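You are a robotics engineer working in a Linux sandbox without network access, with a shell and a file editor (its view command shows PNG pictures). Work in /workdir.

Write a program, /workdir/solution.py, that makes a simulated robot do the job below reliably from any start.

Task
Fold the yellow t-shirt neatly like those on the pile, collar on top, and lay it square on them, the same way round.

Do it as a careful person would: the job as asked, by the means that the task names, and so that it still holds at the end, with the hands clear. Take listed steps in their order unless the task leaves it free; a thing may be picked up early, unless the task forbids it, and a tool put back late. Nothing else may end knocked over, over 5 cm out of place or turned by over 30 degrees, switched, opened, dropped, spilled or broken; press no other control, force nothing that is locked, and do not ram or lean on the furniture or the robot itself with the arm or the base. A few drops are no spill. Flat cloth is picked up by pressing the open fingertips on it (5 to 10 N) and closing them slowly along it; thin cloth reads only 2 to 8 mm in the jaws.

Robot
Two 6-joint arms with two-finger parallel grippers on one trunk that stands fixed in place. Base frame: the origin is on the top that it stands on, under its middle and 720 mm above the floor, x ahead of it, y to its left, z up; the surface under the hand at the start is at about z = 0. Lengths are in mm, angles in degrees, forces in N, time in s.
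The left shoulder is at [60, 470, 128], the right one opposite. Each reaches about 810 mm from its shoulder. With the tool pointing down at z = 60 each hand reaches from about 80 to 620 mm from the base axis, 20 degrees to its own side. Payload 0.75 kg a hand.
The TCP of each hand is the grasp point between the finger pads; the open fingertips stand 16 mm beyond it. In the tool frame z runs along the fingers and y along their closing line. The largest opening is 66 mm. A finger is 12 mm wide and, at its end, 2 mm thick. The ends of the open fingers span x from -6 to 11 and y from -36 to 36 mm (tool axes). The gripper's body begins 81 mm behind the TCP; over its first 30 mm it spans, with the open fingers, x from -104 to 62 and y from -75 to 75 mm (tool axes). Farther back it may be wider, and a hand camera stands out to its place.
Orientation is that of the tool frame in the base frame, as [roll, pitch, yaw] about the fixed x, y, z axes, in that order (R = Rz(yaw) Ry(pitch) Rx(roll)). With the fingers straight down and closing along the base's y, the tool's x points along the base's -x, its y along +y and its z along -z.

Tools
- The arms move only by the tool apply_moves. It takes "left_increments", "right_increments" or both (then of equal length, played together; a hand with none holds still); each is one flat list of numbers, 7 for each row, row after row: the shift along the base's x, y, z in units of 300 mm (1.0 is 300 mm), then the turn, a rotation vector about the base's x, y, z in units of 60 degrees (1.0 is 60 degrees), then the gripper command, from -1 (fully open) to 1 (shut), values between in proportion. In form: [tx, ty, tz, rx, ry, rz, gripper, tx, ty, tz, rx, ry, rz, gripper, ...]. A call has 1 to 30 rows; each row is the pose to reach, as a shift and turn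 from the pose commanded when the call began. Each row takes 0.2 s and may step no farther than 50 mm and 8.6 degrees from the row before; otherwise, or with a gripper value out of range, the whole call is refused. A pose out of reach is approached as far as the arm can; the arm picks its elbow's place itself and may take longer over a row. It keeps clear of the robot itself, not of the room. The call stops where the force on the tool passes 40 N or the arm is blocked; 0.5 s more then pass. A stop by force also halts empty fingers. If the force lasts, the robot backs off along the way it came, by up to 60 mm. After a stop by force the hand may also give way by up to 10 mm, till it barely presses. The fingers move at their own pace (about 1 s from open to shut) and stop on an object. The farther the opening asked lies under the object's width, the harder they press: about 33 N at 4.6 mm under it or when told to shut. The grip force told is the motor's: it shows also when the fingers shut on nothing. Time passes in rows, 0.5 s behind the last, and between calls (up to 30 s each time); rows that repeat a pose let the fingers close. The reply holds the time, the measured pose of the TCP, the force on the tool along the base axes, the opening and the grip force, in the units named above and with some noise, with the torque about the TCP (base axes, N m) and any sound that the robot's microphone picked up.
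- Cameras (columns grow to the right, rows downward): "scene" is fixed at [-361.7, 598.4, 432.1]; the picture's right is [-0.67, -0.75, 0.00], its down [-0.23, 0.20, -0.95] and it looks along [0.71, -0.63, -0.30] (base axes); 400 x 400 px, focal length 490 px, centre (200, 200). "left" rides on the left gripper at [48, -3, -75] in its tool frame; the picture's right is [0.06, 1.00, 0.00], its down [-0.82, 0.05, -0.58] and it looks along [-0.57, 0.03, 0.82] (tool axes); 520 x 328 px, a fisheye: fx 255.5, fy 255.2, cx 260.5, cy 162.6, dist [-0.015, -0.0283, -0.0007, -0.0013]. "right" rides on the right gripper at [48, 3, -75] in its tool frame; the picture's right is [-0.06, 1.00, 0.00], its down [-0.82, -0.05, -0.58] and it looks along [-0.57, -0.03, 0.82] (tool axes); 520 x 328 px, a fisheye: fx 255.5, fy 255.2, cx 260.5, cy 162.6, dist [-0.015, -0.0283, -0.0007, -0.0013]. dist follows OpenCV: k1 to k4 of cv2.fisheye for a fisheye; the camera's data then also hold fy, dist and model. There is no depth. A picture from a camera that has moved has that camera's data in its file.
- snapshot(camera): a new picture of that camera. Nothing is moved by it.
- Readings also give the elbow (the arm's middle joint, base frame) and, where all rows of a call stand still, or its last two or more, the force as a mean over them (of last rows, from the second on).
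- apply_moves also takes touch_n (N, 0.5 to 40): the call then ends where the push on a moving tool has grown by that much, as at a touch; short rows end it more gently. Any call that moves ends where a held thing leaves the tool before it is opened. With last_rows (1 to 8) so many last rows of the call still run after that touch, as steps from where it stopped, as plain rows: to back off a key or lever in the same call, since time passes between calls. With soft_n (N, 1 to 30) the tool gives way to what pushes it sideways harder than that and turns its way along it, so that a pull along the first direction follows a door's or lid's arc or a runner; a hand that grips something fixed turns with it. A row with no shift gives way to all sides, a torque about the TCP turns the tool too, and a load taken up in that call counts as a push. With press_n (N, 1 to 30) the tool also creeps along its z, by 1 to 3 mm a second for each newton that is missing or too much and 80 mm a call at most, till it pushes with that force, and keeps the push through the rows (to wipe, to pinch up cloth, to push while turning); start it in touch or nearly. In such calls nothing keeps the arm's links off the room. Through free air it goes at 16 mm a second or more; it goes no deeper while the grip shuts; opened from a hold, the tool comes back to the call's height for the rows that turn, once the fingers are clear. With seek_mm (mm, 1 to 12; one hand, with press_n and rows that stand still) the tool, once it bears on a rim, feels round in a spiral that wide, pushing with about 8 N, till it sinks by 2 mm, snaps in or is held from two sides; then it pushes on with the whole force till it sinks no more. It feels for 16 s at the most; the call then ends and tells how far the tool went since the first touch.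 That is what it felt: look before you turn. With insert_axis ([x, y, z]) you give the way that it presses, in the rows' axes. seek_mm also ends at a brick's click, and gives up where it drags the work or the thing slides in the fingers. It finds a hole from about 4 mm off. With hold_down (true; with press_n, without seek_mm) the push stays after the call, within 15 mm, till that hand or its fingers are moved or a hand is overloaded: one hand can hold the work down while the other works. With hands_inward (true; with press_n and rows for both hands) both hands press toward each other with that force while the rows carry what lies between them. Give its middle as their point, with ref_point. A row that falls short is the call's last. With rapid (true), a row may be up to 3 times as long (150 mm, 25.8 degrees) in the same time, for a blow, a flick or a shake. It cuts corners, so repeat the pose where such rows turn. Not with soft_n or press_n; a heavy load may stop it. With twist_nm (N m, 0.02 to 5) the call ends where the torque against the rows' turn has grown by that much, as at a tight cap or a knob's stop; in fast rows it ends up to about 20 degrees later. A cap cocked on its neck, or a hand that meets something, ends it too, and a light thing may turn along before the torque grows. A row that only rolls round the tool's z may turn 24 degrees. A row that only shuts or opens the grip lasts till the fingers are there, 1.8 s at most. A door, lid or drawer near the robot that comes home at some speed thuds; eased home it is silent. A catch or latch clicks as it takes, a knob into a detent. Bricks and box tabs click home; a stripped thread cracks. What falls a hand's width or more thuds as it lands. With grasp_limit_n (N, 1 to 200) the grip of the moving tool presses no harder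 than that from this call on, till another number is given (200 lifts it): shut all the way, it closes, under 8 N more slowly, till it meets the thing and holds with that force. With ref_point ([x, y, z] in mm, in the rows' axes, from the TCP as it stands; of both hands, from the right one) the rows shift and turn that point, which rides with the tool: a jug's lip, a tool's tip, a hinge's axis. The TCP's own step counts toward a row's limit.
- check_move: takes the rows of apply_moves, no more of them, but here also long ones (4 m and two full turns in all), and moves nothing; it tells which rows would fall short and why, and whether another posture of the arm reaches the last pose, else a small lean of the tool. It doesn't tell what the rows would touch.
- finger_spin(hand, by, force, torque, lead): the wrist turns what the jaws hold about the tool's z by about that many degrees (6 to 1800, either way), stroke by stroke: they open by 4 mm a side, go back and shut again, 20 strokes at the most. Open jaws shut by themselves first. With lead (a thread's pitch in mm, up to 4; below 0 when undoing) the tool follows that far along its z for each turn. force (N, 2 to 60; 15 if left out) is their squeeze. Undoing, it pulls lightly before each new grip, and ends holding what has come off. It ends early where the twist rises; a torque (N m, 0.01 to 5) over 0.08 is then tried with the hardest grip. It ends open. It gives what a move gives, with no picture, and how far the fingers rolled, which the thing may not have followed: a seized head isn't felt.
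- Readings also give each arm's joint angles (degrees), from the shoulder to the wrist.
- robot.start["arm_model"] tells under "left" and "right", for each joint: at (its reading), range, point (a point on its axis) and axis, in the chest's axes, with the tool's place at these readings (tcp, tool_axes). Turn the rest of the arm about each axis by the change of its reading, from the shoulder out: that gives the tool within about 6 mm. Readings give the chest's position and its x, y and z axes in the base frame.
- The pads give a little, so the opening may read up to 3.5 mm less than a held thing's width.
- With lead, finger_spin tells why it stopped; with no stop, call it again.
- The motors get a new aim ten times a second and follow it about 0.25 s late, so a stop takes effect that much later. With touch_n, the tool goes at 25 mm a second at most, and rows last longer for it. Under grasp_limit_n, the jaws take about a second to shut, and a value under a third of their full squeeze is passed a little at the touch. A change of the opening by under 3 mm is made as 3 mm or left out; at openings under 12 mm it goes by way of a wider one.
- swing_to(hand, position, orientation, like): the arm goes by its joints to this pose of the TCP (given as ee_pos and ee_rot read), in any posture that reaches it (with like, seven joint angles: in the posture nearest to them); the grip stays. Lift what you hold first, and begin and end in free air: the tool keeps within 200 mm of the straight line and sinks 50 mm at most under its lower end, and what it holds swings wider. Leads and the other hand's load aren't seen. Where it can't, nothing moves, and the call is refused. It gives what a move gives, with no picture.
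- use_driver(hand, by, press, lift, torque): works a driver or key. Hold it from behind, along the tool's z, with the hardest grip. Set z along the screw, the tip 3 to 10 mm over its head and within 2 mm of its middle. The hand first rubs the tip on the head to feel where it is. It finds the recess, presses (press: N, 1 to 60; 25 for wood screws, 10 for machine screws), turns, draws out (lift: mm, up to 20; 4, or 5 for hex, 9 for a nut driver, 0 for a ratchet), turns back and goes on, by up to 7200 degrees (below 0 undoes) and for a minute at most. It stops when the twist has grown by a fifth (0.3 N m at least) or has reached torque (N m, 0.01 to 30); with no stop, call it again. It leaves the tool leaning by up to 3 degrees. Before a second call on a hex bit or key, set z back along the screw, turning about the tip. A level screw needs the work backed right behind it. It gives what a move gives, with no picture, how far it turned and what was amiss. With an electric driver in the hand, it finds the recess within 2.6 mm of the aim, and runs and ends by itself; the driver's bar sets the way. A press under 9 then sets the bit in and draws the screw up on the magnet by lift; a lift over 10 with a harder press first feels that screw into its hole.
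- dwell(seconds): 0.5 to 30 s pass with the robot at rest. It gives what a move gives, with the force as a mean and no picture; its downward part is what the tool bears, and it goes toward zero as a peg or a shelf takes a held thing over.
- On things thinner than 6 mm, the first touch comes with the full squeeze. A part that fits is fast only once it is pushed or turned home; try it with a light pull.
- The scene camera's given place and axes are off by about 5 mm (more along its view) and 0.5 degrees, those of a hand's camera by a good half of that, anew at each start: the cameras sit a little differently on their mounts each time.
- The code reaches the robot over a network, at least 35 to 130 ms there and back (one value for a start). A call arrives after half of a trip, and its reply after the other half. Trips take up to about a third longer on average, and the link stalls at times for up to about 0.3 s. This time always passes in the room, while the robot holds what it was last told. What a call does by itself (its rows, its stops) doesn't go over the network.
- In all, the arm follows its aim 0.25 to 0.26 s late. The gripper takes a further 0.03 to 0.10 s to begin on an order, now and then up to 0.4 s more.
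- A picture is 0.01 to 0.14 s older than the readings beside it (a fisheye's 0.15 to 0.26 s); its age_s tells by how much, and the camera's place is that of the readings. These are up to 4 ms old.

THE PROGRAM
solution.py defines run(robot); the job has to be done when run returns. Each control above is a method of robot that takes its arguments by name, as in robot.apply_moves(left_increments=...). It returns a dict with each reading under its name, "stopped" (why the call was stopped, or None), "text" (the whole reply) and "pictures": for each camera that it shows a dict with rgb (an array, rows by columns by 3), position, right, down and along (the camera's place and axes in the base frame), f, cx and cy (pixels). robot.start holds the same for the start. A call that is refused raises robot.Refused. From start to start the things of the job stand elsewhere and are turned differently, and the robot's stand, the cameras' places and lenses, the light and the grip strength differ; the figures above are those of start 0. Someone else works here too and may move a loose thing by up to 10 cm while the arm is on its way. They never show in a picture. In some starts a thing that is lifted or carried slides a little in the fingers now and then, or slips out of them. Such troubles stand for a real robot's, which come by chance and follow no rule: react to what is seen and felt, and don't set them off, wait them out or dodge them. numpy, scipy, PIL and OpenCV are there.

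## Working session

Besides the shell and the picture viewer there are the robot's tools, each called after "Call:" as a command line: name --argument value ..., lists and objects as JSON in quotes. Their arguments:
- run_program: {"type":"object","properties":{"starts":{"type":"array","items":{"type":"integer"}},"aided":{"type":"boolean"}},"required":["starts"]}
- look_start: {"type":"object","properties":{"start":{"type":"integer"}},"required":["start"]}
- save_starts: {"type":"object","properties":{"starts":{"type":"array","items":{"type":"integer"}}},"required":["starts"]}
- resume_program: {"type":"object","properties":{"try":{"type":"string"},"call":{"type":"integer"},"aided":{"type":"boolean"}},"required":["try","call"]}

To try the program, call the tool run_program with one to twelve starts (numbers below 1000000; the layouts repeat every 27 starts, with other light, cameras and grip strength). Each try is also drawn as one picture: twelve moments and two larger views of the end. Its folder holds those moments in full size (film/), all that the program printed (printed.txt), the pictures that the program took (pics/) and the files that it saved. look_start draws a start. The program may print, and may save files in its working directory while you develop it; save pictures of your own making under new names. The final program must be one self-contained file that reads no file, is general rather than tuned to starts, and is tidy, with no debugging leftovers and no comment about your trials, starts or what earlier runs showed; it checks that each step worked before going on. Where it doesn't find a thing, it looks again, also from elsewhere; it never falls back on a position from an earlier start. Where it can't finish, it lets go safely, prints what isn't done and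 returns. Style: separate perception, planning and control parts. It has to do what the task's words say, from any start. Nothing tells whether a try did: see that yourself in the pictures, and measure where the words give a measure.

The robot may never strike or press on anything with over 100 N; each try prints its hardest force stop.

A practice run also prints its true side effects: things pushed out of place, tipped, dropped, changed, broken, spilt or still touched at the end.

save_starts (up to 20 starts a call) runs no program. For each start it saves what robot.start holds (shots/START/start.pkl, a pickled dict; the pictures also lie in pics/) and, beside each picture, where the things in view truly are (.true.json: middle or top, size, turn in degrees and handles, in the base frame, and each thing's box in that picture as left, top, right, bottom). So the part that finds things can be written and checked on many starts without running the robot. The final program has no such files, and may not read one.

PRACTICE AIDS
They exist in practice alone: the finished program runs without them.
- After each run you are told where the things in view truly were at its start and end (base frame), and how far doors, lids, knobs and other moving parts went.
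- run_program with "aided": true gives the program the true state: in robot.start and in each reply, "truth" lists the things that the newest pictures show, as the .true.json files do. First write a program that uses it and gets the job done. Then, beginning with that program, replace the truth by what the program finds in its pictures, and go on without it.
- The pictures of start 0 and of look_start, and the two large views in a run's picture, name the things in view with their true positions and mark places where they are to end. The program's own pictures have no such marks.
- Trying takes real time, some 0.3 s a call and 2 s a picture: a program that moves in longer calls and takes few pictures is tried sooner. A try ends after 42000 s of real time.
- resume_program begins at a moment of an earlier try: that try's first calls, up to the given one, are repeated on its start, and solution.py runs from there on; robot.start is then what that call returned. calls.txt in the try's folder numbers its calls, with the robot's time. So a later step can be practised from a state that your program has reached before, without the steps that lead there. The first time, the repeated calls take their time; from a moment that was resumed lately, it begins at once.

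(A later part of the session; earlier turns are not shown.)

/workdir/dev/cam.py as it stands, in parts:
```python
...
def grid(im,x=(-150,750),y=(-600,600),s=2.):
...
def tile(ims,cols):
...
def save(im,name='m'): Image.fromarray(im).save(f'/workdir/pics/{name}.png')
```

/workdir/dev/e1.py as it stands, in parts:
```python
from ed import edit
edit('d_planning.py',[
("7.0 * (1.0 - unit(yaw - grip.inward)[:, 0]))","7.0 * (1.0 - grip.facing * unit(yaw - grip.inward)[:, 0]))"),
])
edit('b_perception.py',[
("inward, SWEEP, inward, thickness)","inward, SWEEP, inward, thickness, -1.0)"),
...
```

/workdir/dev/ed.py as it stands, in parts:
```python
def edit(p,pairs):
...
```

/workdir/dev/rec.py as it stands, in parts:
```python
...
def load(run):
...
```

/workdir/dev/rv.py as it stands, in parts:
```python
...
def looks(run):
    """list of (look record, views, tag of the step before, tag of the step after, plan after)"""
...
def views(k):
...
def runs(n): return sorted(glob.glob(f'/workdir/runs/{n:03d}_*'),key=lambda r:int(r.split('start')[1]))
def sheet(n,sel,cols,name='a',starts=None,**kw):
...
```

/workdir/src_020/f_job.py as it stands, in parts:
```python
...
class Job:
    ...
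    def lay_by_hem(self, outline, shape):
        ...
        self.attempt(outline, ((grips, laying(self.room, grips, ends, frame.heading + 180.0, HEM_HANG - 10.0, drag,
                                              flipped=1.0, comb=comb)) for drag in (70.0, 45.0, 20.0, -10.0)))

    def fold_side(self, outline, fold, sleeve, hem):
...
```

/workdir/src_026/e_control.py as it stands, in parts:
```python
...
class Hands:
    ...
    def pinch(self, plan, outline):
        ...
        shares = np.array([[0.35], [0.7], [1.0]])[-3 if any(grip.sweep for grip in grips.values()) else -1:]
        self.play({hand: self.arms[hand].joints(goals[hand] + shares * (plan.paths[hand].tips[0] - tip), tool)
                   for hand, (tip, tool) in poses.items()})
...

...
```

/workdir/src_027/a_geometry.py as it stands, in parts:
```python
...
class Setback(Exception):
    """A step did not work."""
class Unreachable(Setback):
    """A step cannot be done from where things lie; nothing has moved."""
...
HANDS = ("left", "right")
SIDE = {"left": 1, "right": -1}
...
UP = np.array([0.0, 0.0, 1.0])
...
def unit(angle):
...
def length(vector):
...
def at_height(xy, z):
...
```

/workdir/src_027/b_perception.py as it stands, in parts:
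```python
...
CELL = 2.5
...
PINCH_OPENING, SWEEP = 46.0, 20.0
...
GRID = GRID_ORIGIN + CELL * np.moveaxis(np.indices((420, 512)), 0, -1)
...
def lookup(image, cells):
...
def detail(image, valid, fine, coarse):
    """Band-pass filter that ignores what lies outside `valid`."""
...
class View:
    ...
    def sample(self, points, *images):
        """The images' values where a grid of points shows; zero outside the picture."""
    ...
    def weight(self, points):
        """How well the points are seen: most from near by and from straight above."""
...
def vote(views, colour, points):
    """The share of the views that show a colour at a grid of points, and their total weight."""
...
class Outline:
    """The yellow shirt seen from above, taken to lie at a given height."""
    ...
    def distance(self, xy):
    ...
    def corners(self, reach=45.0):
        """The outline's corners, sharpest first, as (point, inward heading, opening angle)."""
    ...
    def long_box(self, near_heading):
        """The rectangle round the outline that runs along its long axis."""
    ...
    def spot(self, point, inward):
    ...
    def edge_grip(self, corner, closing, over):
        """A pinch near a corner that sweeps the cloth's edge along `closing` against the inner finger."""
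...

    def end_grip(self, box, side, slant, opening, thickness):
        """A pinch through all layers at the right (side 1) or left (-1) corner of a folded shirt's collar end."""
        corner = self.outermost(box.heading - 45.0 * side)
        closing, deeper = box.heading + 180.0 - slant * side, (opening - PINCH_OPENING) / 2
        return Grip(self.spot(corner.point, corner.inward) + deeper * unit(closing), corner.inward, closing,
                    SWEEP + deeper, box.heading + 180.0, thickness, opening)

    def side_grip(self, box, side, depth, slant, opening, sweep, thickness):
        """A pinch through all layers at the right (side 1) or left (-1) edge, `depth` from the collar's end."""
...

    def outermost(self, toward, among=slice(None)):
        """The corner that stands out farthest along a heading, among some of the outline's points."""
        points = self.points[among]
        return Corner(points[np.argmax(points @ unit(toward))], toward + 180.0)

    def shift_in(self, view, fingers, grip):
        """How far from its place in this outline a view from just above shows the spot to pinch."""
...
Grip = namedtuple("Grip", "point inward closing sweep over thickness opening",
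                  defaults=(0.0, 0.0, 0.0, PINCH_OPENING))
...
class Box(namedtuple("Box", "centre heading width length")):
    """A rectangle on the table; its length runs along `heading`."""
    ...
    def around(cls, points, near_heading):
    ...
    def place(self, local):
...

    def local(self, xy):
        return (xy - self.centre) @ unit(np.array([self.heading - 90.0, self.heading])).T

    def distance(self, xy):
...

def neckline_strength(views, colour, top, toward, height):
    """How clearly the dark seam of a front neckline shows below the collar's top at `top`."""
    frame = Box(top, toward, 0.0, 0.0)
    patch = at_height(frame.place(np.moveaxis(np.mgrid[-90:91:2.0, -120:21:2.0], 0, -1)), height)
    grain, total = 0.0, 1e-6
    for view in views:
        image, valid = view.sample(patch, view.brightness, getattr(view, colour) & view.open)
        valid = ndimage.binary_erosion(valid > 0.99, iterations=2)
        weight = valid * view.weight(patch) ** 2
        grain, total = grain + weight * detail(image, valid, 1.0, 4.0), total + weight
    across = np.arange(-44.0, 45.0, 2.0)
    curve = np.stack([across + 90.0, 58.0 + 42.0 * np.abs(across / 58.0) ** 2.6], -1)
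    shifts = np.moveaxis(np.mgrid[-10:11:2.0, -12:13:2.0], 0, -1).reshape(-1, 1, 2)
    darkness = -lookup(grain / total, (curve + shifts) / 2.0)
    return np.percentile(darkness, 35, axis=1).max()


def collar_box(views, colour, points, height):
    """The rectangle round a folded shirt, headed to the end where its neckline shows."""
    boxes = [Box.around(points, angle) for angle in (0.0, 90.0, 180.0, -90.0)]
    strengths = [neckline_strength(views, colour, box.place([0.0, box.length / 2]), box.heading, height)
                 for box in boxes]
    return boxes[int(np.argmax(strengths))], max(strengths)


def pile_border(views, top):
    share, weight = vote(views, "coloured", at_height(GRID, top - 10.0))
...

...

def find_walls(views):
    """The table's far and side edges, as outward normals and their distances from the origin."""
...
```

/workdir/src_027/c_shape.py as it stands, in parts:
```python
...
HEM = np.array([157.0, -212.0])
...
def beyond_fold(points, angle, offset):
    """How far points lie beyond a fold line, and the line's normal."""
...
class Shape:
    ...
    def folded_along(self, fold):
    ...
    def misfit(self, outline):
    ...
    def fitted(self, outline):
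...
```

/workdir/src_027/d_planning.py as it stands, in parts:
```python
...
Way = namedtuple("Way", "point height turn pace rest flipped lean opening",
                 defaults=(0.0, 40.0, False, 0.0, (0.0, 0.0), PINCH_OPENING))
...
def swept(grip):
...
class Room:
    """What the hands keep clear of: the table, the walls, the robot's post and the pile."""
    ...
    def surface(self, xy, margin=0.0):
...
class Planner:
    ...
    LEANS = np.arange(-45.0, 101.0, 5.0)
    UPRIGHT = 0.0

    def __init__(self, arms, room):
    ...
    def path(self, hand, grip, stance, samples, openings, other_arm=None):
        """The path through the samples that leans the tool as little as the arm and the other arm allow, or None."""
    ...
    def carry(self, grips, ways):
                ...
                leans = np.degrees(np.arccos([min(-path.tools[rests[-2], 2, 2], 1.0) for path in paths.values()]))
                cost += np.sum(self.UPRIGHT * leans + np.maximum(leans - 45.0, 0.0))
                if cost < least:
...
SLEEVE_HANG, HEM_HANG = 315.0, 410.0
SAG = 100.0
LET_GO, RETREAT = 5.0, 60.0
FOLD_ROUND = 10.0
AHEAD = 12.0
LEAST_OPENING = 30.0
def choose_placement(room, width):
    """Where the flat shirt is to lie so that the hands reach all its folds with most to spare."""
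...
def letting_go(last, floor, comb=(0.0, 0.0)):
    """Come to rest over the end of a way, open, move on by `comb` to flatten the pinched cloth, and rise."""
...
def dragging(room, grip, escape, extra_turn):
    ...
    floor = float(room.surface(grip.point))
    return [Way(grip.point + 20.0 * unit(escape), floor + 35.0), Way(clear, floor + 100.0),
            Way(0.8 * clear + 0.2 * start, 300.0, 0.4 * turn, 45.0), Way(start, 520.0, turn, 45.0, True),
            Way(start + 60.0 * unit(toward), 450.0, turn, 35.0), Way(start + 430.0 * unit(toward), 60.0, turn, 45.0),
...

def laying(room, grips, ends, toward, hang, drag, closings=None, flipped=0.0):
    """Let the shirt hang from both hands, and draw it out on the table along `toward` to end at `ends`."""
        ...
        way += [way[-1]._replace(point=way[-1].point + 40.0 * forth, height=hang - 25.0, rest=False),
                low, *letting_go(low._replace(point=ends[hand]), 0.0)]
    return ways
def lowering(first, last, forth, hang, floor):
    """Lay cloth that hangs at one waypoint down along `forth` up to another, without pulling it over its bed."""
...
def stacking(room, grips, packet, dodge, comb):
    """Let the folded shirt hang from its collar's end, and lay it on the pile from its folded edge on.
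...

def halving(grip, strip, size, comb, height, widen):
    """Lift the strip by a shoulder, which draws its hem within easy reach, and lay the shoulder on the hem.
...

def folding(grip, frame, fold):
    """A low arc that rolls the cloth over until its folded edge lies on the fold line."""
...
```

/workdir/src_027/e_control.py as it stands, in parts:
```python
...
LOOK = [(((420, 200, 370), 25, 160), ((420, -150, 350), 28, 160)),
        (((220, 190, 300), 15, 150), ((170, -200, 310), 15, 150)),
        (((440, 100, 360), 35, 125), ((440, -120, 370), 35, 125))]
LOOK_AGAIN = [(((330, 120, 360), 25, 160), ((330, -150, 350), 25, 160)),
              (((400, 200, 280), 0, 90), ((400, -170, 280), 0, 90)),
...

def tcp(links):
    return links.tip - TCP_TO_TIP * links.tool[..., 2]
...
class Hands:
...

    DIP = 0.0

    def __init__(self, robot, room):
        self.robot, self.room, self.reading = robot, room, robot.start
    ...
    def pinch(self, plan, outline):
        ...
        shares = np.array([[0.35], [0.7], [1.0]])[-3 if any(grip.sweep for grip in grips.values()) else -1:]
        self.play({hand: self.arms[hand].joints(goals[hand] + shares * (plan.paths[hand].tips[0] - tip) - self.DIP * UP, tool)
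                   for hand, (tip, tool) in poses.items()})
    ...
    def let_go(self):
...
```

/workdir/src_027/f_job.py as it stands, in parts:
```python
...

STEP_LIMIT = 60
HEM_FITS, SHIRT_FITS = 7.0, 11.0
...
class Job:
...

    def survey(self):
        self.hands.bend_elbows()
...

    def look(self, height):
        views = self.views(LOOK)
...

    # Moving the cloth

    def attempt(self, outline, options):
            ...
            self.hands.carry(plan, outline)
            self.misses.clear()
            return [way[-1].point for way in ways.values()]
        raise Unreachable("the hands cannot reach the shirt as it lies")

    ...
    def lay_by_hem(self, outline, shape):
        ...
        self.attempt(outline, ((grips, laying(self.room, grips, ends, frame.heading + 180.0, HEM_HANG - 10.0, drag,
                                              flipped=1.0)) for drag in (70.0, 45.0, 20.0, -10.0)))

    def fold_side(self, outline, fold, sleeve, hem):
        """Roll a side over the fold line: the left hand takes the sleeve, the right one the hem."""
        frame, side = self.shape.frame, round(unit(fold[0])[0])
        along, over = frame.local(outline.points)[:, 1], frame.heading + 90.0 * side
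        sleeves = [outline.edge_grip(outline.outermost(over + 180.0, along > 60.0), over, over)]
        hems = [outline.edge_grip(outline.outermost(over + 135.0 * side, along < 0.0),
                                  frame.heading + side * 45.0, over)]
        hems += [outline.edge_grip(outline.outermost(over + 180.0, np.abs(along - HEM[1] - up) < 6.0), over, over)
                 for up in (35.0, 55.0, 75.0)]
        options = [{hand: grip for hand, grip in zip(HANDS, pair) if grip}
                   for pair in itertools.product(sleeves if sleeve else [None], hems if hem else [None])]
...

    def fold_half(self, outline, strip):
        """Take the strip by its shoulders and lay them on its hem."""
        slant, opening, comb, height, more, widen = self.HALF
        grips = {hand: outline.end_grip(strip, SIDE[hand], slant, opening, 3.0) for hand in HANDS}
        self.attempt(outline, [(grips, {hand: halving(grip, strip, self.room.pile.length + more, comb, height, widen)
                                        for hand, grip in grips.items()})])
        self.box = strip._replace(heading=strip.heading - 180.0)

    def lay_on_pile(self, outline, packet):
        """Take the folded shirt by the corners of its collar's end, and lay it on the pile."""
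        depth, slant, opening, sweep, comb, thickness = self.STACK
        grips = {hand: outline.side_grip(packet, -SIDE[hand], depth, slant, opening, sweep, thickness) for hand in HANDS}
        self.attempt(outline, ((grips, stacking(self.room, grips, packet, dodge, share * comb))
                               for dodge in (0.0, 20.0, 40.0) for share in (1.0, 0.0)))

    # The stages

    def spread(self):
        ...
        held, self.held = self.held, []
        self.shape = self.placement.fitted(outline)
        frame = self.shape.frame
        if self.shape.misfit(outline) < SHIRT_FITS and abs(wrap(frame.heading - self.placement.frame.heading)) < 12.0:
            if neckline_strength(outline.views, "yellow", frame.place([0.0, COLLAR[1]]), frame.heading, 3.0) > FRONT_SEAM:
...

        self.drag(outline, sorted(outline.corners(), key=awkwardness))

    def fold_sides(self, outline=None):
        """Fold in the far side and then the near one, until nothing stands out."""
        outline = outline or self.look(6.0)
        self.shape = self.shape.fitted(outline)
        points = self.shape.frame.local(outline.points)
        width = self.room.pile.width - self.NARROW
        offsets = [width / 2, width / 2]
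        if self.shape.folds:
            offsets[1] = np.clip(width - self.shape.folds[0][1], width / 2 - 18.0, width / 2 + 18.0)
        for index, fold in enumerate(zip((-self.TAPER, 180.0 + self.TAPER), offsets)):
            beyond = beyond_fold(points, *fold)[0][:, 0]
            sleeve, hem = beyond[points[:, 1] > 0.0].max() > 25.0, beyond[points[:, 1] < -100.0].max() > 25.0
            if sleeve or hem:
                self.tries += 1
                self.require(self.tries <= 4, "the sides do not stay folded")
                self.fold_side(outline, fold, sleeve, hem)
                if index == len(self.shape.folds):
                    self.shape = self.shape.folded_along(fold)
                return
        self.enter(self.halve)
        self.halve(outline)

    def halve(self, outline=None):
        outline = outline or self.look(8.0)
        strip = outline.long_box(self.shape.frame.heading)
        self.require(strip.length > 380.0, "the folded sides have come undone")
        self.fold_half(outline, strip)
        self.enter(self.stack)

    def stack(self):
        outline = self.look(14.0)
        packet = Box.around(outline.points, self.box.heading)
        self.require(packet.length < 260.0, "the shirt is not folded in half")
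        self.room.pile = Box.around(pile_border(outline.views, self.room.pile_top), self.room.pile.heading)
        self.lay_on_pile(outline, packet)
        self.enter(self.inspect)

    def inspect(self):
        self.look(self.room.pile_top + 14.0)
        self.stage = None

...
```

```bash
cd /workdir/dev; grep -v "^pile" ../runs/027_start5/log.txt | tail -22 | cut -c1-170; python3 -c "
from rv import *
sheet(27,lambda i,k:True,3,'a',[5],x=(0,720),y=(-300,500),res=1.7)
for k in looks('/workdir/runs/027_start5'): print(k['n'],k['before'],k['truth']['own_corners'],k['truth']['lies_open'])
import pickle
P=[pickle.load(open(f'/workdir/shots/{i}/start.pkl','rb')) for i in (0,27,54,1,28,55)]
for s in P: print(s['left_ee_pos'],s['right_ee_pos'])
"
```

```text
  [60] t=99.1 real 358 l [248.3   1.7 527.1] F[-2.8  4.8 -6. ] w3.5 
  [62] t=103.6 real 325 l [508.9 380.3  24.9] F[ 0.  -1.6  1.8] w3.5 
  [64] t=105.4 real 92 l [509.7 381.2  78.8] F[ 0.8 -0.2 -1.6] w45.6 
STEP lay_by_ends call 75 real 1568
  shift [-2.3 -1.7]
  shift [-2.1  1.5]
  [80] t=128.6 real 38 l [509.9 368.2  17.1] F[ 0.  -0.8  3.4] w45.6 r [296.8 -18.   16.4] F[-0.2 -0.5 10.1] w45.6 
  [81] t=134.2 real 421 l [511.2 368.3  16.9] F[ 2.2 -1.6  3.9] w3.1 r [298.4 -17.7  16.1] F[ 0.8 -1.9  7.5] w3.5 
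  [83] t=138.1 real 137 l [153.1 294.7 358.3] F[ 1.4 -1.4  3.6] w3.1 r [ 166.1 -151.5  358.3] F[1.7 5.1 3.9] w3.1 
  [85] t=142.2 real 99 l [542.7 293.8  24.1] F[-4.8  0.7  0.1] w3.1 r [ 541.6 -151.7   20.7] F[-6.2 -4.1  1. ] w3.1 
  [87] t=144.0 real 37 l [543.9 294.4  78.3] F[ 0.4 -0.1 -2.6] w46.0 r [ 542.8 -151.1   76.2] F[ 0.9  0.6 -2.3] w45.6 
STEP lay_by_hem call 98 real 2395
  shift [-1.2 -0.5]
  shift [-1.3  0.1]
  [103] t=170.7 real 19 l [243.4 224.2  19.6] F[-0.8  1.7 12.1] w45.6 r [227.3 -53.5  19.1] F[ 0.6 -0.9 10. ] w45.2 
  [104] t=171.9 real 45 l [253.7 211.   19.5] F[-3.7  4.7 15.4] w2.3 r [236.8 -40.6  19.1] F[-2.5 -6.6 13.6] w2.7 
  [108] t=172.9 real 31 l [253.8 210.9  19.5] F[-3.1  3.9 15.5] w2.3 r [237.  -40.3  19.1] F[-2.7 -5.9 11.8] w2.7 
  [112] t=177.9 real 169 l [389.6 323.7 442.9] F[-5.4  2.2 -6.6] w2.3 r [158.1 223.  420.5] F[-1.3 -8.5 -4. ] w2.7 
  [116] t=182.8 real 161 l [541.8 -59.2  22.4] F[-6.8  7.   1.9] w2.3 r [ 305.  -161.7   23.7] F[1.9 3.5 0.4] w2.3 
  [120] t=184.8 real 55 l [543.1 -59.2  74. ] F[ 0.  -0.7 -2.2] w45.6 r [ 305.7 -162.4   77.6] F[ 0.5  0.8 -1.7] w46.4 
STEP lay_by_hem call 133 real 3036
SETBACK the shirt is no longer where it was seen
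54 start [[0.0, 188.0, 3.0], [60.0, 205.0, 2.0], [75.0, 133.0, 1.0], [34.0, 322.0, 2.0]] 0.22
75 drag [[311.0, 114.0, 31.0], [267.0, 118.0, 2.0], [304.0, -26.0, 2.0], [513.0, 376.0, 1.0]] 0.41
98 lay_by_ends [[249.0, 243.0, 2.0], [217.0, -55.0, 2.0], [550.0, -153.0, 4.0], [550.0, 298.0, 1.0]] 0.74
133 lay_by_hem [[533.0, -68.0, 39.0], [308.0, -153.0, 25.0], [98.0, 79.0, 3.0], [548.0, 230.0, 6.0]] 0.89
146 lay_by_hem [[533.0, -68.0, 39.0], [308.0, -153.0, 25.0], [98.0, 79.0, 3.0], [548.0, 230.0, 6.0]] 0.89
[271.8, 319.7, 349.8] [287.7, 3.9, 221.9]
[306.5, 352.5, 294.7] [395.0, -469.8, 202.3]
[314.1, 478.4, 345.7] [394.8, -470.0, 202.2]
[319.5, 479.9, 247.0] [394.8, -469.7, 202.1]
[286.7, 306.0, 356.3] [394.5, -469.9, 202.1]
[312.8, 394.4, 318.3] [394.5, -469.8, 202.3]
```

View /workdir/pics/a.png

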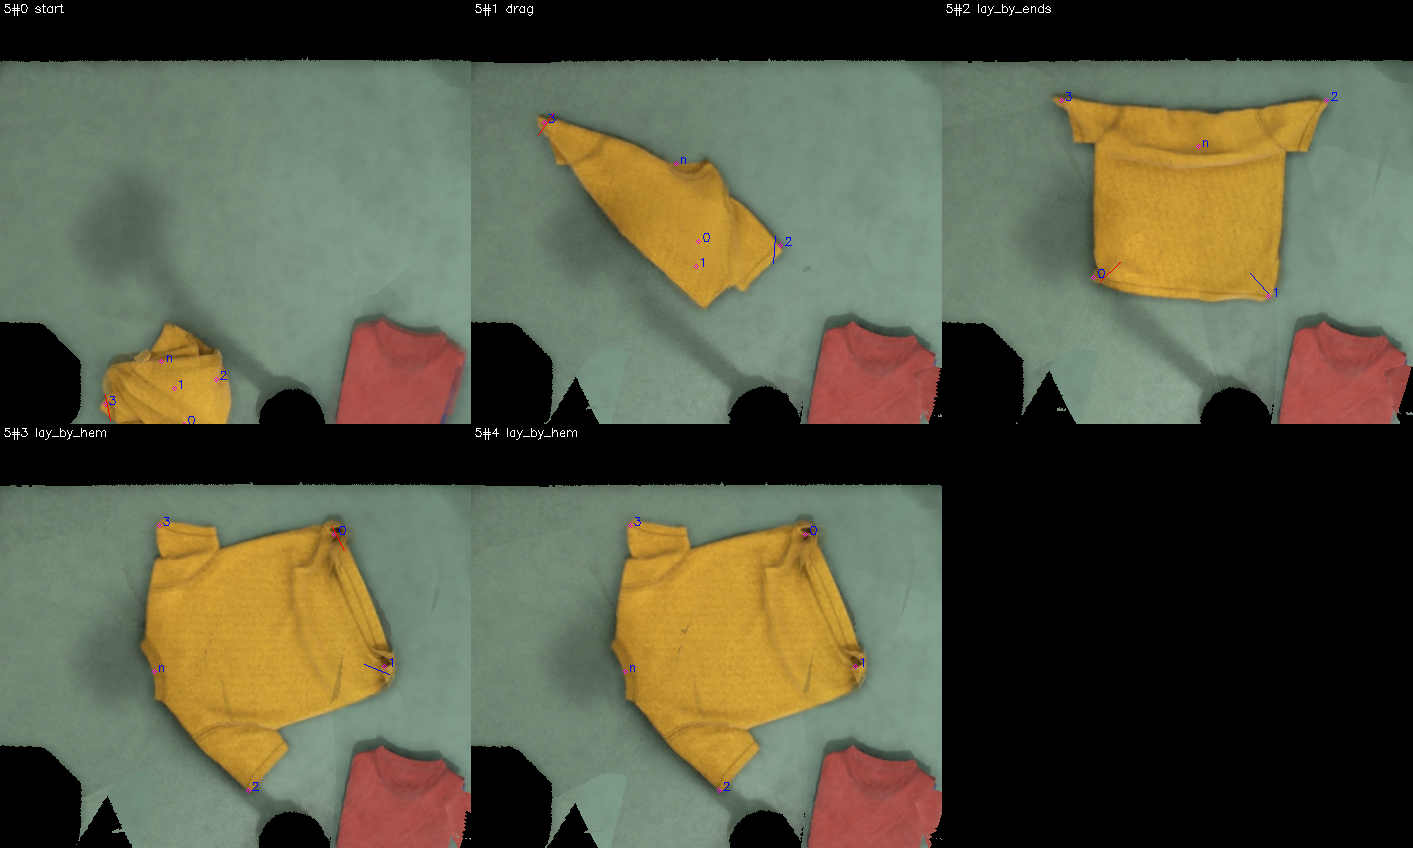

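```bash
cd /workdir/dev; cat > /tmp/m1.py <<'E'
import sys; sys.path.insert(0,'/workdir/dev')
from rv import *
ims=[]
for n in map(int,sys.argv[1:]):
  for r in runs(n):
    K=looks(r)
    for i,k in enumerate(K):
        if k['before']=='lay_by_hem' and K[i-1]['before']!='lay_by_hem':
            V=views(k); o=Outline(V,3.); room=Room(); room.pile,room.pile_top,room.walls=Box(*k['pile']),k['top'],k['walls']; s=choose_placement(room,180.).fitted(o); B=s.frame
            X,Y=np.meshgrid(np.arange(-190,190,1.),np.arange(-110,-240,-1.)); P=at_height(B.place(np.stack([X,Y],-1)),5.); acc=tot=0
            for v in V:
                rgb,op=v.sample(P,v.picture['rgb'],v.open); w=(v.weight(P)**4*(op>.99))[...,None]; acc=acc+rgb*w; tot=tot+w
            im=np.ascontiguousarray((acc/(tot+1e-30)).astype(np.uint8)); z=[int(c[2]) for c in k['truth']['own_corners'][:2]] if k['truth'] else ''
            cv2.putText(im,f"{n}/{r.split('start')[1]} m{s.misfit(o):.1f} z{z}",(90,12),0,.42,(255,255,255)); ims.append(im)
save(tile(ims,4),'a')
E
python3 /tmp/m1.py 25 26 27
```

```text
(no output)
```

View /workdir/pics/a.png

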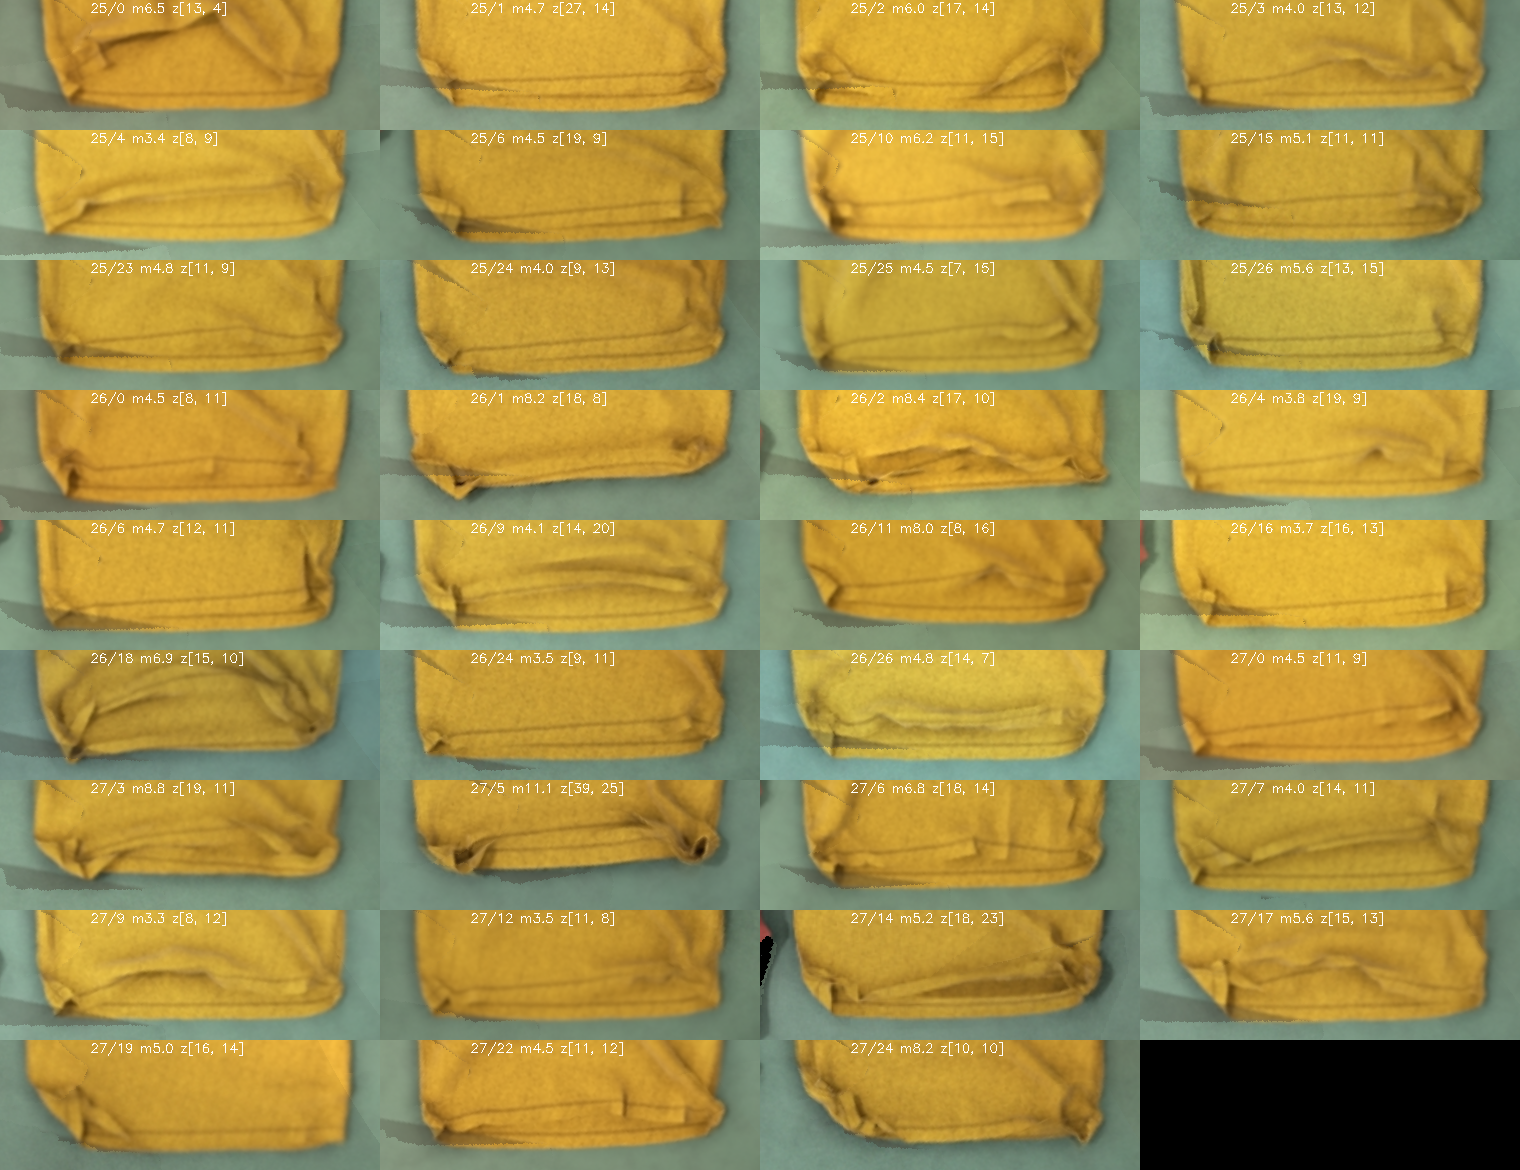

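```bash
cd /workdir; cat dev/ed.py; cat > /tmp/ed1.py <<'E'
import sys; sys.path.insert(0,'/workdir/dev')
from ed import edit
edit('b_perception.py',[
('''    def end_grip(self, box, side, slant, opening, thickness):
        """A pinch through all layers at the right (side 1) or left (-1) corner of a folded shirt's collar end."""
        corner = self.outermost(box.heading - 45.0 * side)
        closing, deeper = box.heading + 180.0 - slant * side, (opening - PINCH_OPENING) / 2
        return Grip(self.spot(corner.point, corner.inward) + deeper * unit(closing), corner.inward, closing,
                    SWEEP + deeper, box.heading + 180.0, thickness, opening)
''','''    def shoulder_grip(self, strip, side):
        """A pinch at the right (side 1) or left (-1) shoulder of a shirt whose sides are folded in."""
        corner, closing = self.outermost(strip.heading - 45.0 * side), strip.heading + 180.0 - 15.0 * side
        return Grip(self.spot(corner.point, corner.inward) + 2.0 * unit(closing), corner.inward, closing,
                    SWEEP + 2.0, strip.heading + 180.0, 3.0, PINCH_OPENING + 4.0)
'''),
(('''    def side_grip(''','''    def outermost('''),'''    def side_grip(self, packet, side, opening):
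        """A pinch through all layers at the right (side 1) or left (-1) edge of a folded shirt, below its collar."""
        level = np.abs(packet.local(self.points)[:, 1] - packet.length / 2 + 70.0) < 5.0
        edge = self.outermost(packet.heading - 90.0 * side, level)
        return Grip(edge.point + (opening / 2 - 10.0) * unit(edge.inward), edge.inward,
                    packet.heading + 180.0 - 80.0 * side, opening / 2 - 11.0, packet.heading + 180.0, 9.0, opening)

'''),
('''        points = self.points[among]
''','''        points = self.points[among]
        if not len(points):
            raise Unreachable("the shirt has no edge where it is to be pinched")
'''),
('''    def local(self, xy):
''','''    def corners(self):
        return self.place(np.array([[1, 1], [-1, 1], [-1, -1], [1, -1]]) * [self.width / 2, self.length / 2])

    def local(self, xy):
'''),
(('''def neckline_strength(''','''def pile_border('''),'''def neckline_strength(views, colour, top, toward, height):
    """How clearly the dark seam of a front neckline shows in the middle below the collar's top at `top`."""
    patch = at_height(Box(top, toward, 0.0, 0.0).place(np.moveaxis(np.mgrid[-90:91:2.0, -120:21:2.0], 0, -1)), height)
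    grain, total = 0.0, 1e-12
    for view in views:
        image, valid = view.sample(patch, view.brightness, getattr(view, colour) & view.open)
        valid = ndimage.binary_erosion(valid > 0.99, iterations=2)
        weight = valid * view.weight(patch) ** 5
        grain, total = grain + weight * detail(image, valid, 1.0, 4.0), total + weight
    middle, depth, half_width, rise, slant = (grid.reshape(-1, 1) for grid in np.meshgrid(
        np.arange(-18.0, 19.0, 2.0), np.arange(48.0, 83.0, 2.0), [35.0, 44.0], [15.0, 22.0, 29.0], [-5.0, 0.0, 5.0]))
    along = np.linspace(-1.0, 1.0, 41)
    seams = np.stack([middle + half_width * along, rise * np.abs(along) ** 2.3 + slant * along - depth], -1)
    return np.percentile(-lookup(grain / total, (seams + [90.0, 120.0]) / 2.0), 35, axis=1).max()


def collar_box(views, colour, points, height):
    """The rectangle round a folded shirt, headed to the end where its neckline shows, and how clearly it does."""
    boxes = [Box.around(points, angle) for angle in (0.0, 90.0, 180.0, -90.0)]
    strengths = [neckline_strength(views, colour, box.place([0.0, box.length / 2]), box.heading, height)
                 for box in boxes]
    return boxes[int(np.argmax(strengths))], max(strengths)


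'''),
('''def find_walls(''','''def follow_pile(views, pile, top):
    """The pile where the views show it; None unless they show all of it."""
    try:
        seen = Box.around(pile_border(views, top), pile.heading)
    except Setback:
        return None
    if max(abs(seen.width - pile.width), abs(seen.length - pile.length)) > 10.0:
        return None
    return pile._replace(centre=seen.centre, heading=seen.heading)


def find_walls('''),
])
open('/workdir/src/c_shape.py','a').write('''

# The pile's rounded edges stand out by this much beyond its outline.
PILE_RIM = 4.0
FRONT_SEAM = 0.03


class Packet:
    """The folded shirt, measured against the top shirt of the pile."""

    def __init__(self, outline, pile):
        self.outline = outline
        self.model = pile._replace(width=pile.width + 2 * PILE_RIM, length=pile.length + 2 * PILE_RIM)
        self.box, self.seam = collar_box(outline.views, "yellow", outline.points, outline.height + 6.0)

    def gaps(self):
        """How far the cloth stays inside its rectangle, along both sides and along the folded edge."""
        x, y = self.box.width / 2, self.box.length / 2
        edges = np.linspace([[-x, 15.0 - y], [x, 15.0 - y], [15.0 - x, -y]],
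                            [[-x, y - 60.0], [x, y - 60.0], [x - 15.0, -y]], 20)
        return self.outline.distance(self.box.place(edges))

    def fold_flaw(self, leeway=1.0):
        """What is not neat about the fold, or None."""
        box, gaps = self.box, self.gaps()
        if max(abs(box.width - self.model.width), abs(box.length - self.model.length)) > 20.0 * leeway:
            return f"the folded shirt measures {box.width:.0f} by {box.length:.0f} mm"
        if 1.0 - self.outline.area / (box.width * box.length) > 0.125 * leeway or gaps.max() > 22.0 * leeway:
            return "the folded shirt is not square"
        if np.median(gaps, 0).max() > 12.0 * leeway:
            return "something sticks out of the folded shirt"
        if self.seam < FRONT_SEAM / leeway:
            return "the collar does not show in the middle on top"
        return None

    def place_flaw(self):
        """What is wrong with how it lies on the pile, or None."""
        if np.abs(self.model.local(self.box.corners()) - self.model.local(self.model.corners())).max() > 21.0:
            return "the shirt does not lie square on the pile"
        share, weight = vote(self.outline.views, "coloured", at_height(GRID, self.outline.height - 20.0))
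        if (self.box.distance(GRID[(share > 0.8) & (weight > 0.05)]) > 25.0).sum() * CELL ** 2 > 500:
            return "the pile stands out under the shirt"
        return None
''')
edit('d_planning.py',[
('''    UPRIGHT = 0.0
''',''),
('self.UPRIGHT * leans + np.maximum(leans - 45.0, 0.0)','np.maximum(leans - 45.0, 0.0)'),
('AHEAD = 12.0','AHEAD = 7.0'),
('def laying(room, grips, ends, toward, hang, drag, closings=None, flipped=0.0):','def laying(room, grips, ends, toward, hang, drag, closings=None, flipped=0.0, comb=0.0):'),
('low, *letting_go(low._replace(point=ends[hand]), 0.0)]','low, *letting_go(low._replace(point=ends[hand]), 0.0, comb * forth)]'),
(('def halving(','def folding('),'''def halving(grip, strip, size):
    """Lift the strip by a shoulder, which draws its hem within easy reach, and lay the shoulder on the hem.

    The upper half comes out `size` long.
    """
    forth, start = -unit(strip.heading), swept(grip)
    across, along = strip.local(start)
    upper = size - (strip.length / 2 - along)
    top = Way(start - 10.0 * forth, SAG + DRAWN, pace=35.0, rest=True, flipped=0.5)
    aside = 6.0 * np.sign(across) * unit(strip.heading - 90.0)
    last = Way(start + aside + (2 * upper + FOLD_ROUND - DRAWN) * forth, 0.0, flipped=1.0)
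    return [Way(top.point, 40.0, pace=30.0, flipped=0.2), top,
            *lowering(top, last, forth, upper, 10.0), *letting_go(last, 12.0, 45.0 * forth)]


'''),
('SAG = 100.0','SAG, DRAWN = 100.0, 105.0'),
('''    return [Way(grip.point + 20.0 * unit(escape), floor + 35.0), Way(clear, floor + 100.0),
''','''    return [Way(grip.point + 20.0 * unit(escape), 2 * floor + 35.0), Way(clear, 3 * floor + 100.0),
'''),
])
edit('e_control.py',[
('''    DIP = 0.0

''',''),
(''' - tip) - self.DIP * UP, tool)''',''' - tip), tool)'''),
('''def tcp(links):''','''def over(pile):
    """Camera stations from which the right hand sees the pile from above."""
    return [(LOOK[1][0], ((*pile.centre + shift, 330), 0, spin)) for shift, spin in [((80, 0), 90), ((-80, 60), 160)]]


def tcp(links):'''),
])
edit('f_job.py',[
(('STEP_LIMIT = 60','    def survey('),'''STEP_LIMIT = 50
HEM_FITS, SHIRT_FITS = 7.0, 13.0


class Job:
    """Looks at the shirt, checks the last step, and has the hands do the next."""

    TAPER, OPENING, COMB, HEM_COMB = 1.8, 56.0, 15.0, 0.0

    def __init__(self, robot):
        self.room = Room()
        self.hands = Hands(robot, self.room)
        self.stage = self.survey
        self.reference = self.placement = None
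        self.shapes, self.held, self.misses = [], [], []
        self.lays = self.tries = 0

    def enter(self, stage):
        self.stage, self.tries = stage, 0

    def require(self, condition, trouble):
        """Begin anew with spreading the shirt unless the condition holds."""
        if not condition:
            self.enter(self.spread)
            raise Setback(trouble)

    # Looking

'''),
(('    def look(self','    # Moving the cloth'),'''    def outline(self, views, thickness):
        """The shirt's outline, on the table or on the pile."""
        outline = Outline(views, thickness)
        bed = float(self.room.surface(outline.centre))
        return Outline(views, bed + thickness) if bed else outline

    def look(self, thickness, stations=LOOK):
        """See where the pile and the shirt lie now; where the shirt is not all seen, look from elsewhere too."""
        views = self.views(stations)
        pile = follow_pile(views, self.room.pile, self.room.pile_top) or self.room.pile
        moved, self.room.pile = length(pile.centre - self.room.pile.centre) > 20.0, pile
        if moved:
            self.placement = choose_placement(self.room, pile.width)
        try:
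            outline = self.outline(views, thickness)
            if outline.poorly_seen < 0.02:
                return outline
        except Setback:
            pass
        return self.outline(views + self.views(LOOK_AGAIN), thickness)

'''),
('''        raise Unreachable("the hands cannot reach the shirt as it lies")''','''        self.misses.clear()
        raise Unreachable("the hands cannot reach the shirt as it lies")'''),
('''                                              flipped=1.0)) for drag in (70.0, 45.0, 20.0, -10.0)))''','''                                              flipped=1.0, comb=comb))
                               for drag in (70.0, 45.0, 20.0, -10.0) for comb in {self.HEM_COMB: 0, 0.0: 0}))'''),
('''    def fold_side(self, outline, fold, sleeve, hem):''','''    def fold_side(self, outline, frame, fold, sleeve, hem):'''),
('''        frame, side = self.shape.frame, round(unit(fold[0])[0])
        along, over = frame.local(outline.points)[:, 1], frame.heading + 90.0 * side
        sleeves = [outline.edge_grip(outline.outermost(over + 180.0, along > 60.0), over, over)]
        hems = [outline.edge_grip(outline.outermost(over + 135.0 * side, along < 0.0),
                                  frame.heading + side * 45.0, over)]
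        hems += [outline.edge_grip(outline.outermost(over + 180.0, np.abs(along - HEM[1] - up) < 6.0), over, over)
                 for up in (35.0, 55.0, 75.0)]
''','''        side, along = round(unit(fold[0])[0]), frame.local(outline.points)[:, 1]
        toward = frame.heading + 90.0 * side
        sleeves = [outline.edge_grip(outline.outermost(toward + 180.0, along > 60.0), toward, toward)]
        hems = [outline.edge_grip(outline.outermost(toward + 135.0 * side, along < 0.0),
                                  frame.heading + side * 45.0, toward)]
        hems += [outline.edge_grip(outline.outermost(toward + 180.0, np.abs(along - level) < 6.0), toward, toward)
                 for level in np.maximum(HEM[1], along.min() - 10.0) + np.array([35.0, 55.0, 75.0])]
'''),
(('    def fold_half(','    # The stages'),'''    def fold_half(self, outline, strip):
        """Take the strip by its shoulders and lay them on its hem."""
        grips = {hand: outline.shoulder_grip(strip, SIDE[hand]) for hand in HANDS}
        self.attempt(outline, [(grips, {hand: halving(grip, strip, self.room.pile.length + 7.0)
                                        for hand, grip in grips.items()})])

    def lay_on_pile(self, outline, packet):
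        """Take the folded shirt by both sides, and lay it on the pile."""
        pairs = [{hand: outline.side_grip(packet, -SIDE[hand], opening) for hand in HANDS}
                 for opening in (self.OPENING, 50.0)]
        self.attempt(outline, ((grips, stacking(self.room, grips, packet, dodge, comb))
                               for grips in pairs for dodge in (0.0, 20.0, 40.0) for comb in (self.COMB, 0.0)))

'''),
('''        self.shape = self.placement.fitted(outline)
        frame = self.shape.frame
        if self.shape.misfit(outline) < SHIRT_FITS and''','''        self.shapes = [self.placement.fitted(outline)]
        frame = self.shapes[0].frame
        if self.shapes[0].misfit(outline) < SHIRT_FITS and'''),
(('    def fold_sides(','XXXX'),'') if 0 else ('''        self.drag(outline, sorted(outline.corners(), key=awkwardness))
''','''        self.drag(outline, sorted(outline.corners(), key=awkwardness))
#CUT
'''),
])
s=open('/workdir/src/f_job.py').read().split('#CUT')[0]
open('/workdir/src/f_job.py','w').write(s+'''
    def fold_sides(self, outline=None):
        """Fold in the far side and then the near one, until nothing stands out.

        The strip is made a little wider at its hem, so that a pinch at the folded shirt's side gets both halves.
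        """
        outline = outline or self.look(6.0)
        shape = min((shape.fitted(outline) for shape in self.shapes), key=lambda shape: shape.misfit(outline))
        self.shapes, points = [shape], shape.frame.local(outline.points)
        half = self.room.pile.width / 2 + 2.0
        near = np.clip(2 * half - shape.folds[0][1], half - 18.0, half + 18.0) if shape.folds else half
        for index, fold in enumerate([(self.TAPER, half), (180.0 - self.TAPER, near)]):
            outside = points[beyond_fold(points, *fold)[0][:, 0] > 25.0, 1]
            sleeve, hem = (outside > 0.0).any(), (outside < -100.0).any()
            if sleeve or hem:
                self.tries += 1
                self.require(self.tries <= 5, "the sides do not stay folded")
                if index == len(shape.folds):
                    self.shapes.append(shape.folded_along(fold))
                return self.fold_side(outline, shape.frame, fold, sleeve, hem)
        self.enter(self.halve)
        self.halve(outline)

    def halve(self, outline=None):
        outline = outline or self.look(8.0)
        strip = outline.long_box(self.shapes[0].frame.heading)
        self.require(strip.length > 380.0 and strip.width < self.room.pile.width + 45.0,
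                     "the folded sides do not make a straight strip")
        self.fold_half(outline, strip)
        self.enter(self.stack)

    def stack(self):
        """Carry a neatly folded shirt to the pile; the job is done once it is seen to lie neatly there."""
        outline = self.look(14.0, LOOK + over(self.room.pile))
        packet = Packet(outline, self.room.pile)
        if self.room.surface(outline.centre):
            flaw = packet.fold_flaw() or packet.place_flaw()
            self.require(not flaw, flaw)
            self.hands.travel({})
            return self.enter(None)
        flaw = packet.fold_flaw(leeway=1.3)
        self.require(not flaw, flaw)
        self.lay_on_pile(outline, packet.box)

    def step(self):
        """Run the present stage. After a setback the hands let go, so that the next step starts with a new look."""
        try:
            return self.stage()
        except (Setback, self.hands.robot.Refused) as trouble:
            print("Setback:", trouble)
            if isinstance(trouble, Unreachable):
                self.enter(self.spread)
        self.hands.let_go()


def run(robot):
    job = Job(robot)
    for _ in range(STEP_LIMIT):
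        job.step()
        if job.stage is None:
            print("The yellow t-shirt lies folded on the pile.")
            return
    print("Not done: the yellow t-shirt does not lie neatly folded on the pile.")
''')
E
python3 /tmp/ed1.py; python3 dev/build.py; cat dev/dry.py; sed -n 1,80p dev/sim.py
```

```text
def edit(p,pairs):
    p='/workdir/src/'+p; s=open(p).read()
    for a,b in pairs:
        if isinstance(a,tuple):
            i=s.index(a[0]); j=s.index(a[1],i) if a[1] else len(s); s=s[:i]+b+s[j:]
        else:
            assert a in s,a; s=s.replace(a,b)
    open(p,'w').write(s)
from sim import *
from t1 import mosaic,px
import traceback,rec,os,builtins
rec.log=builtins.print; rec.dump=lambda x:None
os.makedirs('/workdir/locks',exist_ok=True)
exec(open('/workdir/src/z_a.py').read(),core.__dict__)
core.print=lambda *a:None if a[0] in('STEP','  shift') else builtins.print(*a)
def dry(i,noise=(8,8,2),pics=None):
    R=Sim(i); rng=np.random.default_rng(i); R.n=0; R.t0=time.time(); R.Y=None; R.tag=''
    job=core.Dev(R); carry=job.hands.carry; T=[time.time()]
    def c(plan,outline):
        cpu=time.time()-T[0]; t0,a0=R.t,R.awake; carry(plan,outline); n=R.tag; d=''
        for h,p in plan.paths.items():
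            q=job.hands.arms[h].joints(*p); ln=np.degrees(np.arccos(np.clip(-p.tools[:,2,2],-1,1))); sk=wrap(2*(heading(p.tools[0][:,1])-plan.grips[h].closing))/2
            d+=f' {h[0]} {plan.grips[h].point.round()} skew {sk:.0f} lean {ln[0]:.0f}/{ln.max():.0f}/{ln[plan.rests[-2]]:.0f} top {p.tips[:,2].max():.0f}'
        print(i,n,f'cpu {cpu:.1f} sim {R.t-t0:.1f} awake {R.awake-a0:.1f}',d)
        if pics is not None:
            im=mosaic(outline.views,3)
            for h,p in plan.paths.items():
                col=(255,0,0) if h=='left' else (0,0,255)
                cv2.polylines(im,[np.array([px(x[:2]) for x in p.tips])],False,col)
                for r in plan.rests[:-1]:
                    a=p.tips[r,:2]; y=p.tools[r][:2,1]; x=p.tools[r][:2,0]; cv2.line(im,px(a-23*y),px(a+23*y),(255,255,255),2); cv2.line(im,px(a),px(a+25*x),(0,0,0))
            pics.append(im[30:,60:-60])
        if n=='drag':
            a=plan.paths['left'].tips[-1,:2]; tw=heading(a-[260,-10])
            R.poly=[Box(a,tw,0,0).place(np.array([[0,14],[25,-20],[60,-200],[30,-440],[-50,-430],[-130,-330],[-70,-200],[-25,-20]])*[-1,1])]
        elif n=='lay_by_ends':
            a,b=[plan.paths[h].tips[-1,:2] for h in HANDS]
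            R.set_shape(Shape((a+b)/2-[108,0]+rng.normal(size=2)*noise[:2],rng.normal()*noise[2],[(90,100)]))
        elif n=='lay_by_hem':
            p=job.placement; R.shape=Shape(p.frame.centre+rng.normal(size=2)*noise[:2],p.frame.heading+rng.normal()*noise[2]); R.set_shape(R.shape)
        elif n=='fold_side':
            R.shape=R.shape.folded_along([(-2.,86.),(182.,86.)][len(R.shape.folds)]); R.set_shape(R.shape)
        elif n=='fold_half':
            f=R.shape.frame; R.set_shape(Shape(f.place([0,95]),f.heading,R.shape.folds+[(90.,-10.)]))
        elif n=='lay_on_pile':
            b=R.pile; R.poly=[b.place(np.array([[1,1],[1,-1],[-1,-1],[-1,1]])*[b.width/2,b.length/2])]; R.z=R.top+14; R.neck=b
        T[0]=time.time()
    job.hands.carry=c
    core.script(job,R)
    print(i,'total sim',round(R.t),'awake',round(R.awake))
    return R,job
if __name__=='__main__':
    pics=[]
    for i in sys.argv[1:]: dry(int(i),pics=pics)
    save(tile(pics[:9],3),'a')
"""rendering stand-in for dry runs: perfect kinematics, paper-like shirt set by the harness"""
import sys,pickle,json,time,copy; sys.path.insert(0,'/workdir/dev')
from core import *
import core
from cam import rays,tile,save
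np.set_printoptions(precision=1,suppress=True,linewidth=200)
def full(h,q):
    s=-SIDE[h]; q=q*[s,1,1,s,1,s]; return list(np.insert(q,2,0.))
class Sim:
    class Refused(Exception): pass
    def __init__(s,i):
        s.start=pickle.load(open(f'/workdir/shots/{i}/start.pkl','rb'))
        arms,V,s.pile,s.top,s.walls=pickle.load(open(f'/tmp/cal_{i}.pkl','rb'))
        s.mount={v.arm.hand:v for v in V[:2]}
        s.poly=[Outline(V,3.).points]; s.z=3.; s.neck=None
        rng=np.random.default_rng(i); s.tex=blur(rng.normal(size=(700,900)),2.); s.tex/=s.tex.std()
        s.q={h:np.delete(s.start[h+'_joint angles'],2)*[-SIDE[h],1,1,-SIDE[h],1,-SIDE[h]] for h in HANDS}
        s.cmd={h:(tcp(forward(h,s.q[h])),forward(h,s.q[h]).tool) for h in HANDS}; s.w={h:66. for h in HANDS}; s.t=0; s.arm={h:Arm(h) for h in HANDS}
        s.room=Room(); s.room.walls=(s.walls[0][5:-5],s.walls[1][5:-5]); s.room.pile,s.room.pile_top=s.pile,s.top
        s.trace=[]; s.awake=0
        uv=np.moveaxis(np.mgrid[0:328,0:520],0,-1)[...,::-1]
        s.rays={h:rays({**v.picture,'right':[1,0,0],'down':[0,1,0],'along':[0,0,1]},uv) for h,v in s.mount.items()}
        s.fing={h:np.all([~v.open for v in V if v.arm.hand==h],0) for h in HANDS}
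    def reply(s):
        r={'stopped':None,'text':'','time_s':round(s.t,1),'pictures':{}}
        for h in HANDS: r[h+'_joint angles']=full(h,s.q[h]); r[h+'_grip_width']=s.w[h]; r[h+'_wrist_force']=[0,0,0]; r[h+'_ee_pos']=list(tcp(forward(h,s.q[h])))
        return r
    def apply_moves(s,**a):
        M={h:np.array(a[h+'_increments']).reshape(-1,7) for h in HANDS if h+'_increments' in a}
        n=len(next(iter(M.values()))); assert 1<=n<=30 and all(len(m)==n for m in M.values()); o=dict(s.cmd)
        worst=99; mg=99
        for k in range(n):
            for h,m in M.items():
                p=o[h][0]+m[k,:3]*300; R=rotation(m[k,3:6]*60)@o[h][1]
                assert length(p-s.cmd[h][0])<50 and length(rotation_between(s.cmd[h][1],R))<8.6,(length(p-s.cmd[h][0]),length(rotation_between(s.cmd[h][1],R)))
                assert -1<=m[k,6]<=1
                s.cmd[h]=(p,R); tip=p+16*R[:,2]; tip[2]=max(tip[2],s.room.surface(tip[:2])-1)
                s.q[h]=inverse(h,tip,R); w=33*(1-m[k,6]); s.w[h]=max(w,4.)
                if s.t>3: mg=min(mg,joint_margin(s.q[h]))
            B=[forward(h,s.q[h]) for h in HANDS]
            worst=min(worst,gap_between(*B,max(s.w.values()))-28,*(s.room.clearance(b,s.w[h])+6 for h,b in zip(HANDS,B)))
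            s.trace.append((s.t,{h:forward(h,s.q[h]) for h in HANDS},dict(s.w)))
        dt=.2*n+.6; s.t+=dt
        if min(s.w.values())<60: s.awake+=dt
        if worst<0 or mg<-3: print(f'   !! t={s.t:.1f} clearance {worst:.0f} margin {mg:.0f}')
        return s.reply()
    def swing_to(s,**a): s.t+=1; return s.reply()
    def snapshot(s,camera):
        if camera=='scene': return {'pictures':{}}
        v=s.mount[camera]; rd=forward(camera,s.q[camera]); tr=s.arm[camera].links(s.q[camera])
        pic={**v.picture,'position':rd.tip+rd.tool@v.mount_place}
        pic['right'],pic['down'],pic['along']=v.mount_axes@rd.tool.T
        P=tr.tip+tr.tool@v.mount_place; D=s.rays[camera]@(v.mount_axes@tr.tool.T); D[...,2]=np.minimum(D[...,2],-1e-3)
        at=lambda z:(P+D*((z-P[2])/D[...,2])[...,None])[...,:2]
        G=at(0); im=np.array([110,150,120.])*(1+.03*lookup(s.tex,(G+[400,900])/2))[...,None]
        im[(s.room.wall_distance(G[::4,::4])<0).repeat(4,0).repeat(4,1)]=200
        def neck(B,G,top):
            L=B.local(G); return (np.abs(L[...,0])<50)&(np.abs(L[...,1]-top+62-42*np.abs(L[...,0]/58)**2.6)<2.5)
        G=at(s.top-10); im[s.pile.distance(G)<0]=[200,90,80]; G=at(s.top); im[neck(s.pile,G,s.pile.length/2)]=[150,65,60]
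        m=np.zeros((420,512),np.uint8)
        for p in s.poly:
            cv2.fillPoly(m,[(to_cells(p)[:,::-1]*16).astype(np.int32)],1,shift=4) if p.dtype!=bool else np.copyto(m,1,where=p)
        G=at(s.z); im[lookup(m.astype(float),to_cells(G))>.5]=[215,165,50]
        if s.neck is not None: im[neck(s.neck,at(s.z+10),s.neck.length/2)]=[160,120,35]
        im[s.fing[camera]]=45
        pic['rgb']=np.clip(im+np.random.normal(0,1.5,im.shape),0,255).astype(np.uint8); s.t+=.1
        return {'pictures':{camera:pic}}
    def set_shape(s,shape): s.poly=[shape.distance(GRID,SHIRT)<0]; s.z=[3,6,10,16][len(shape.folds)]
```

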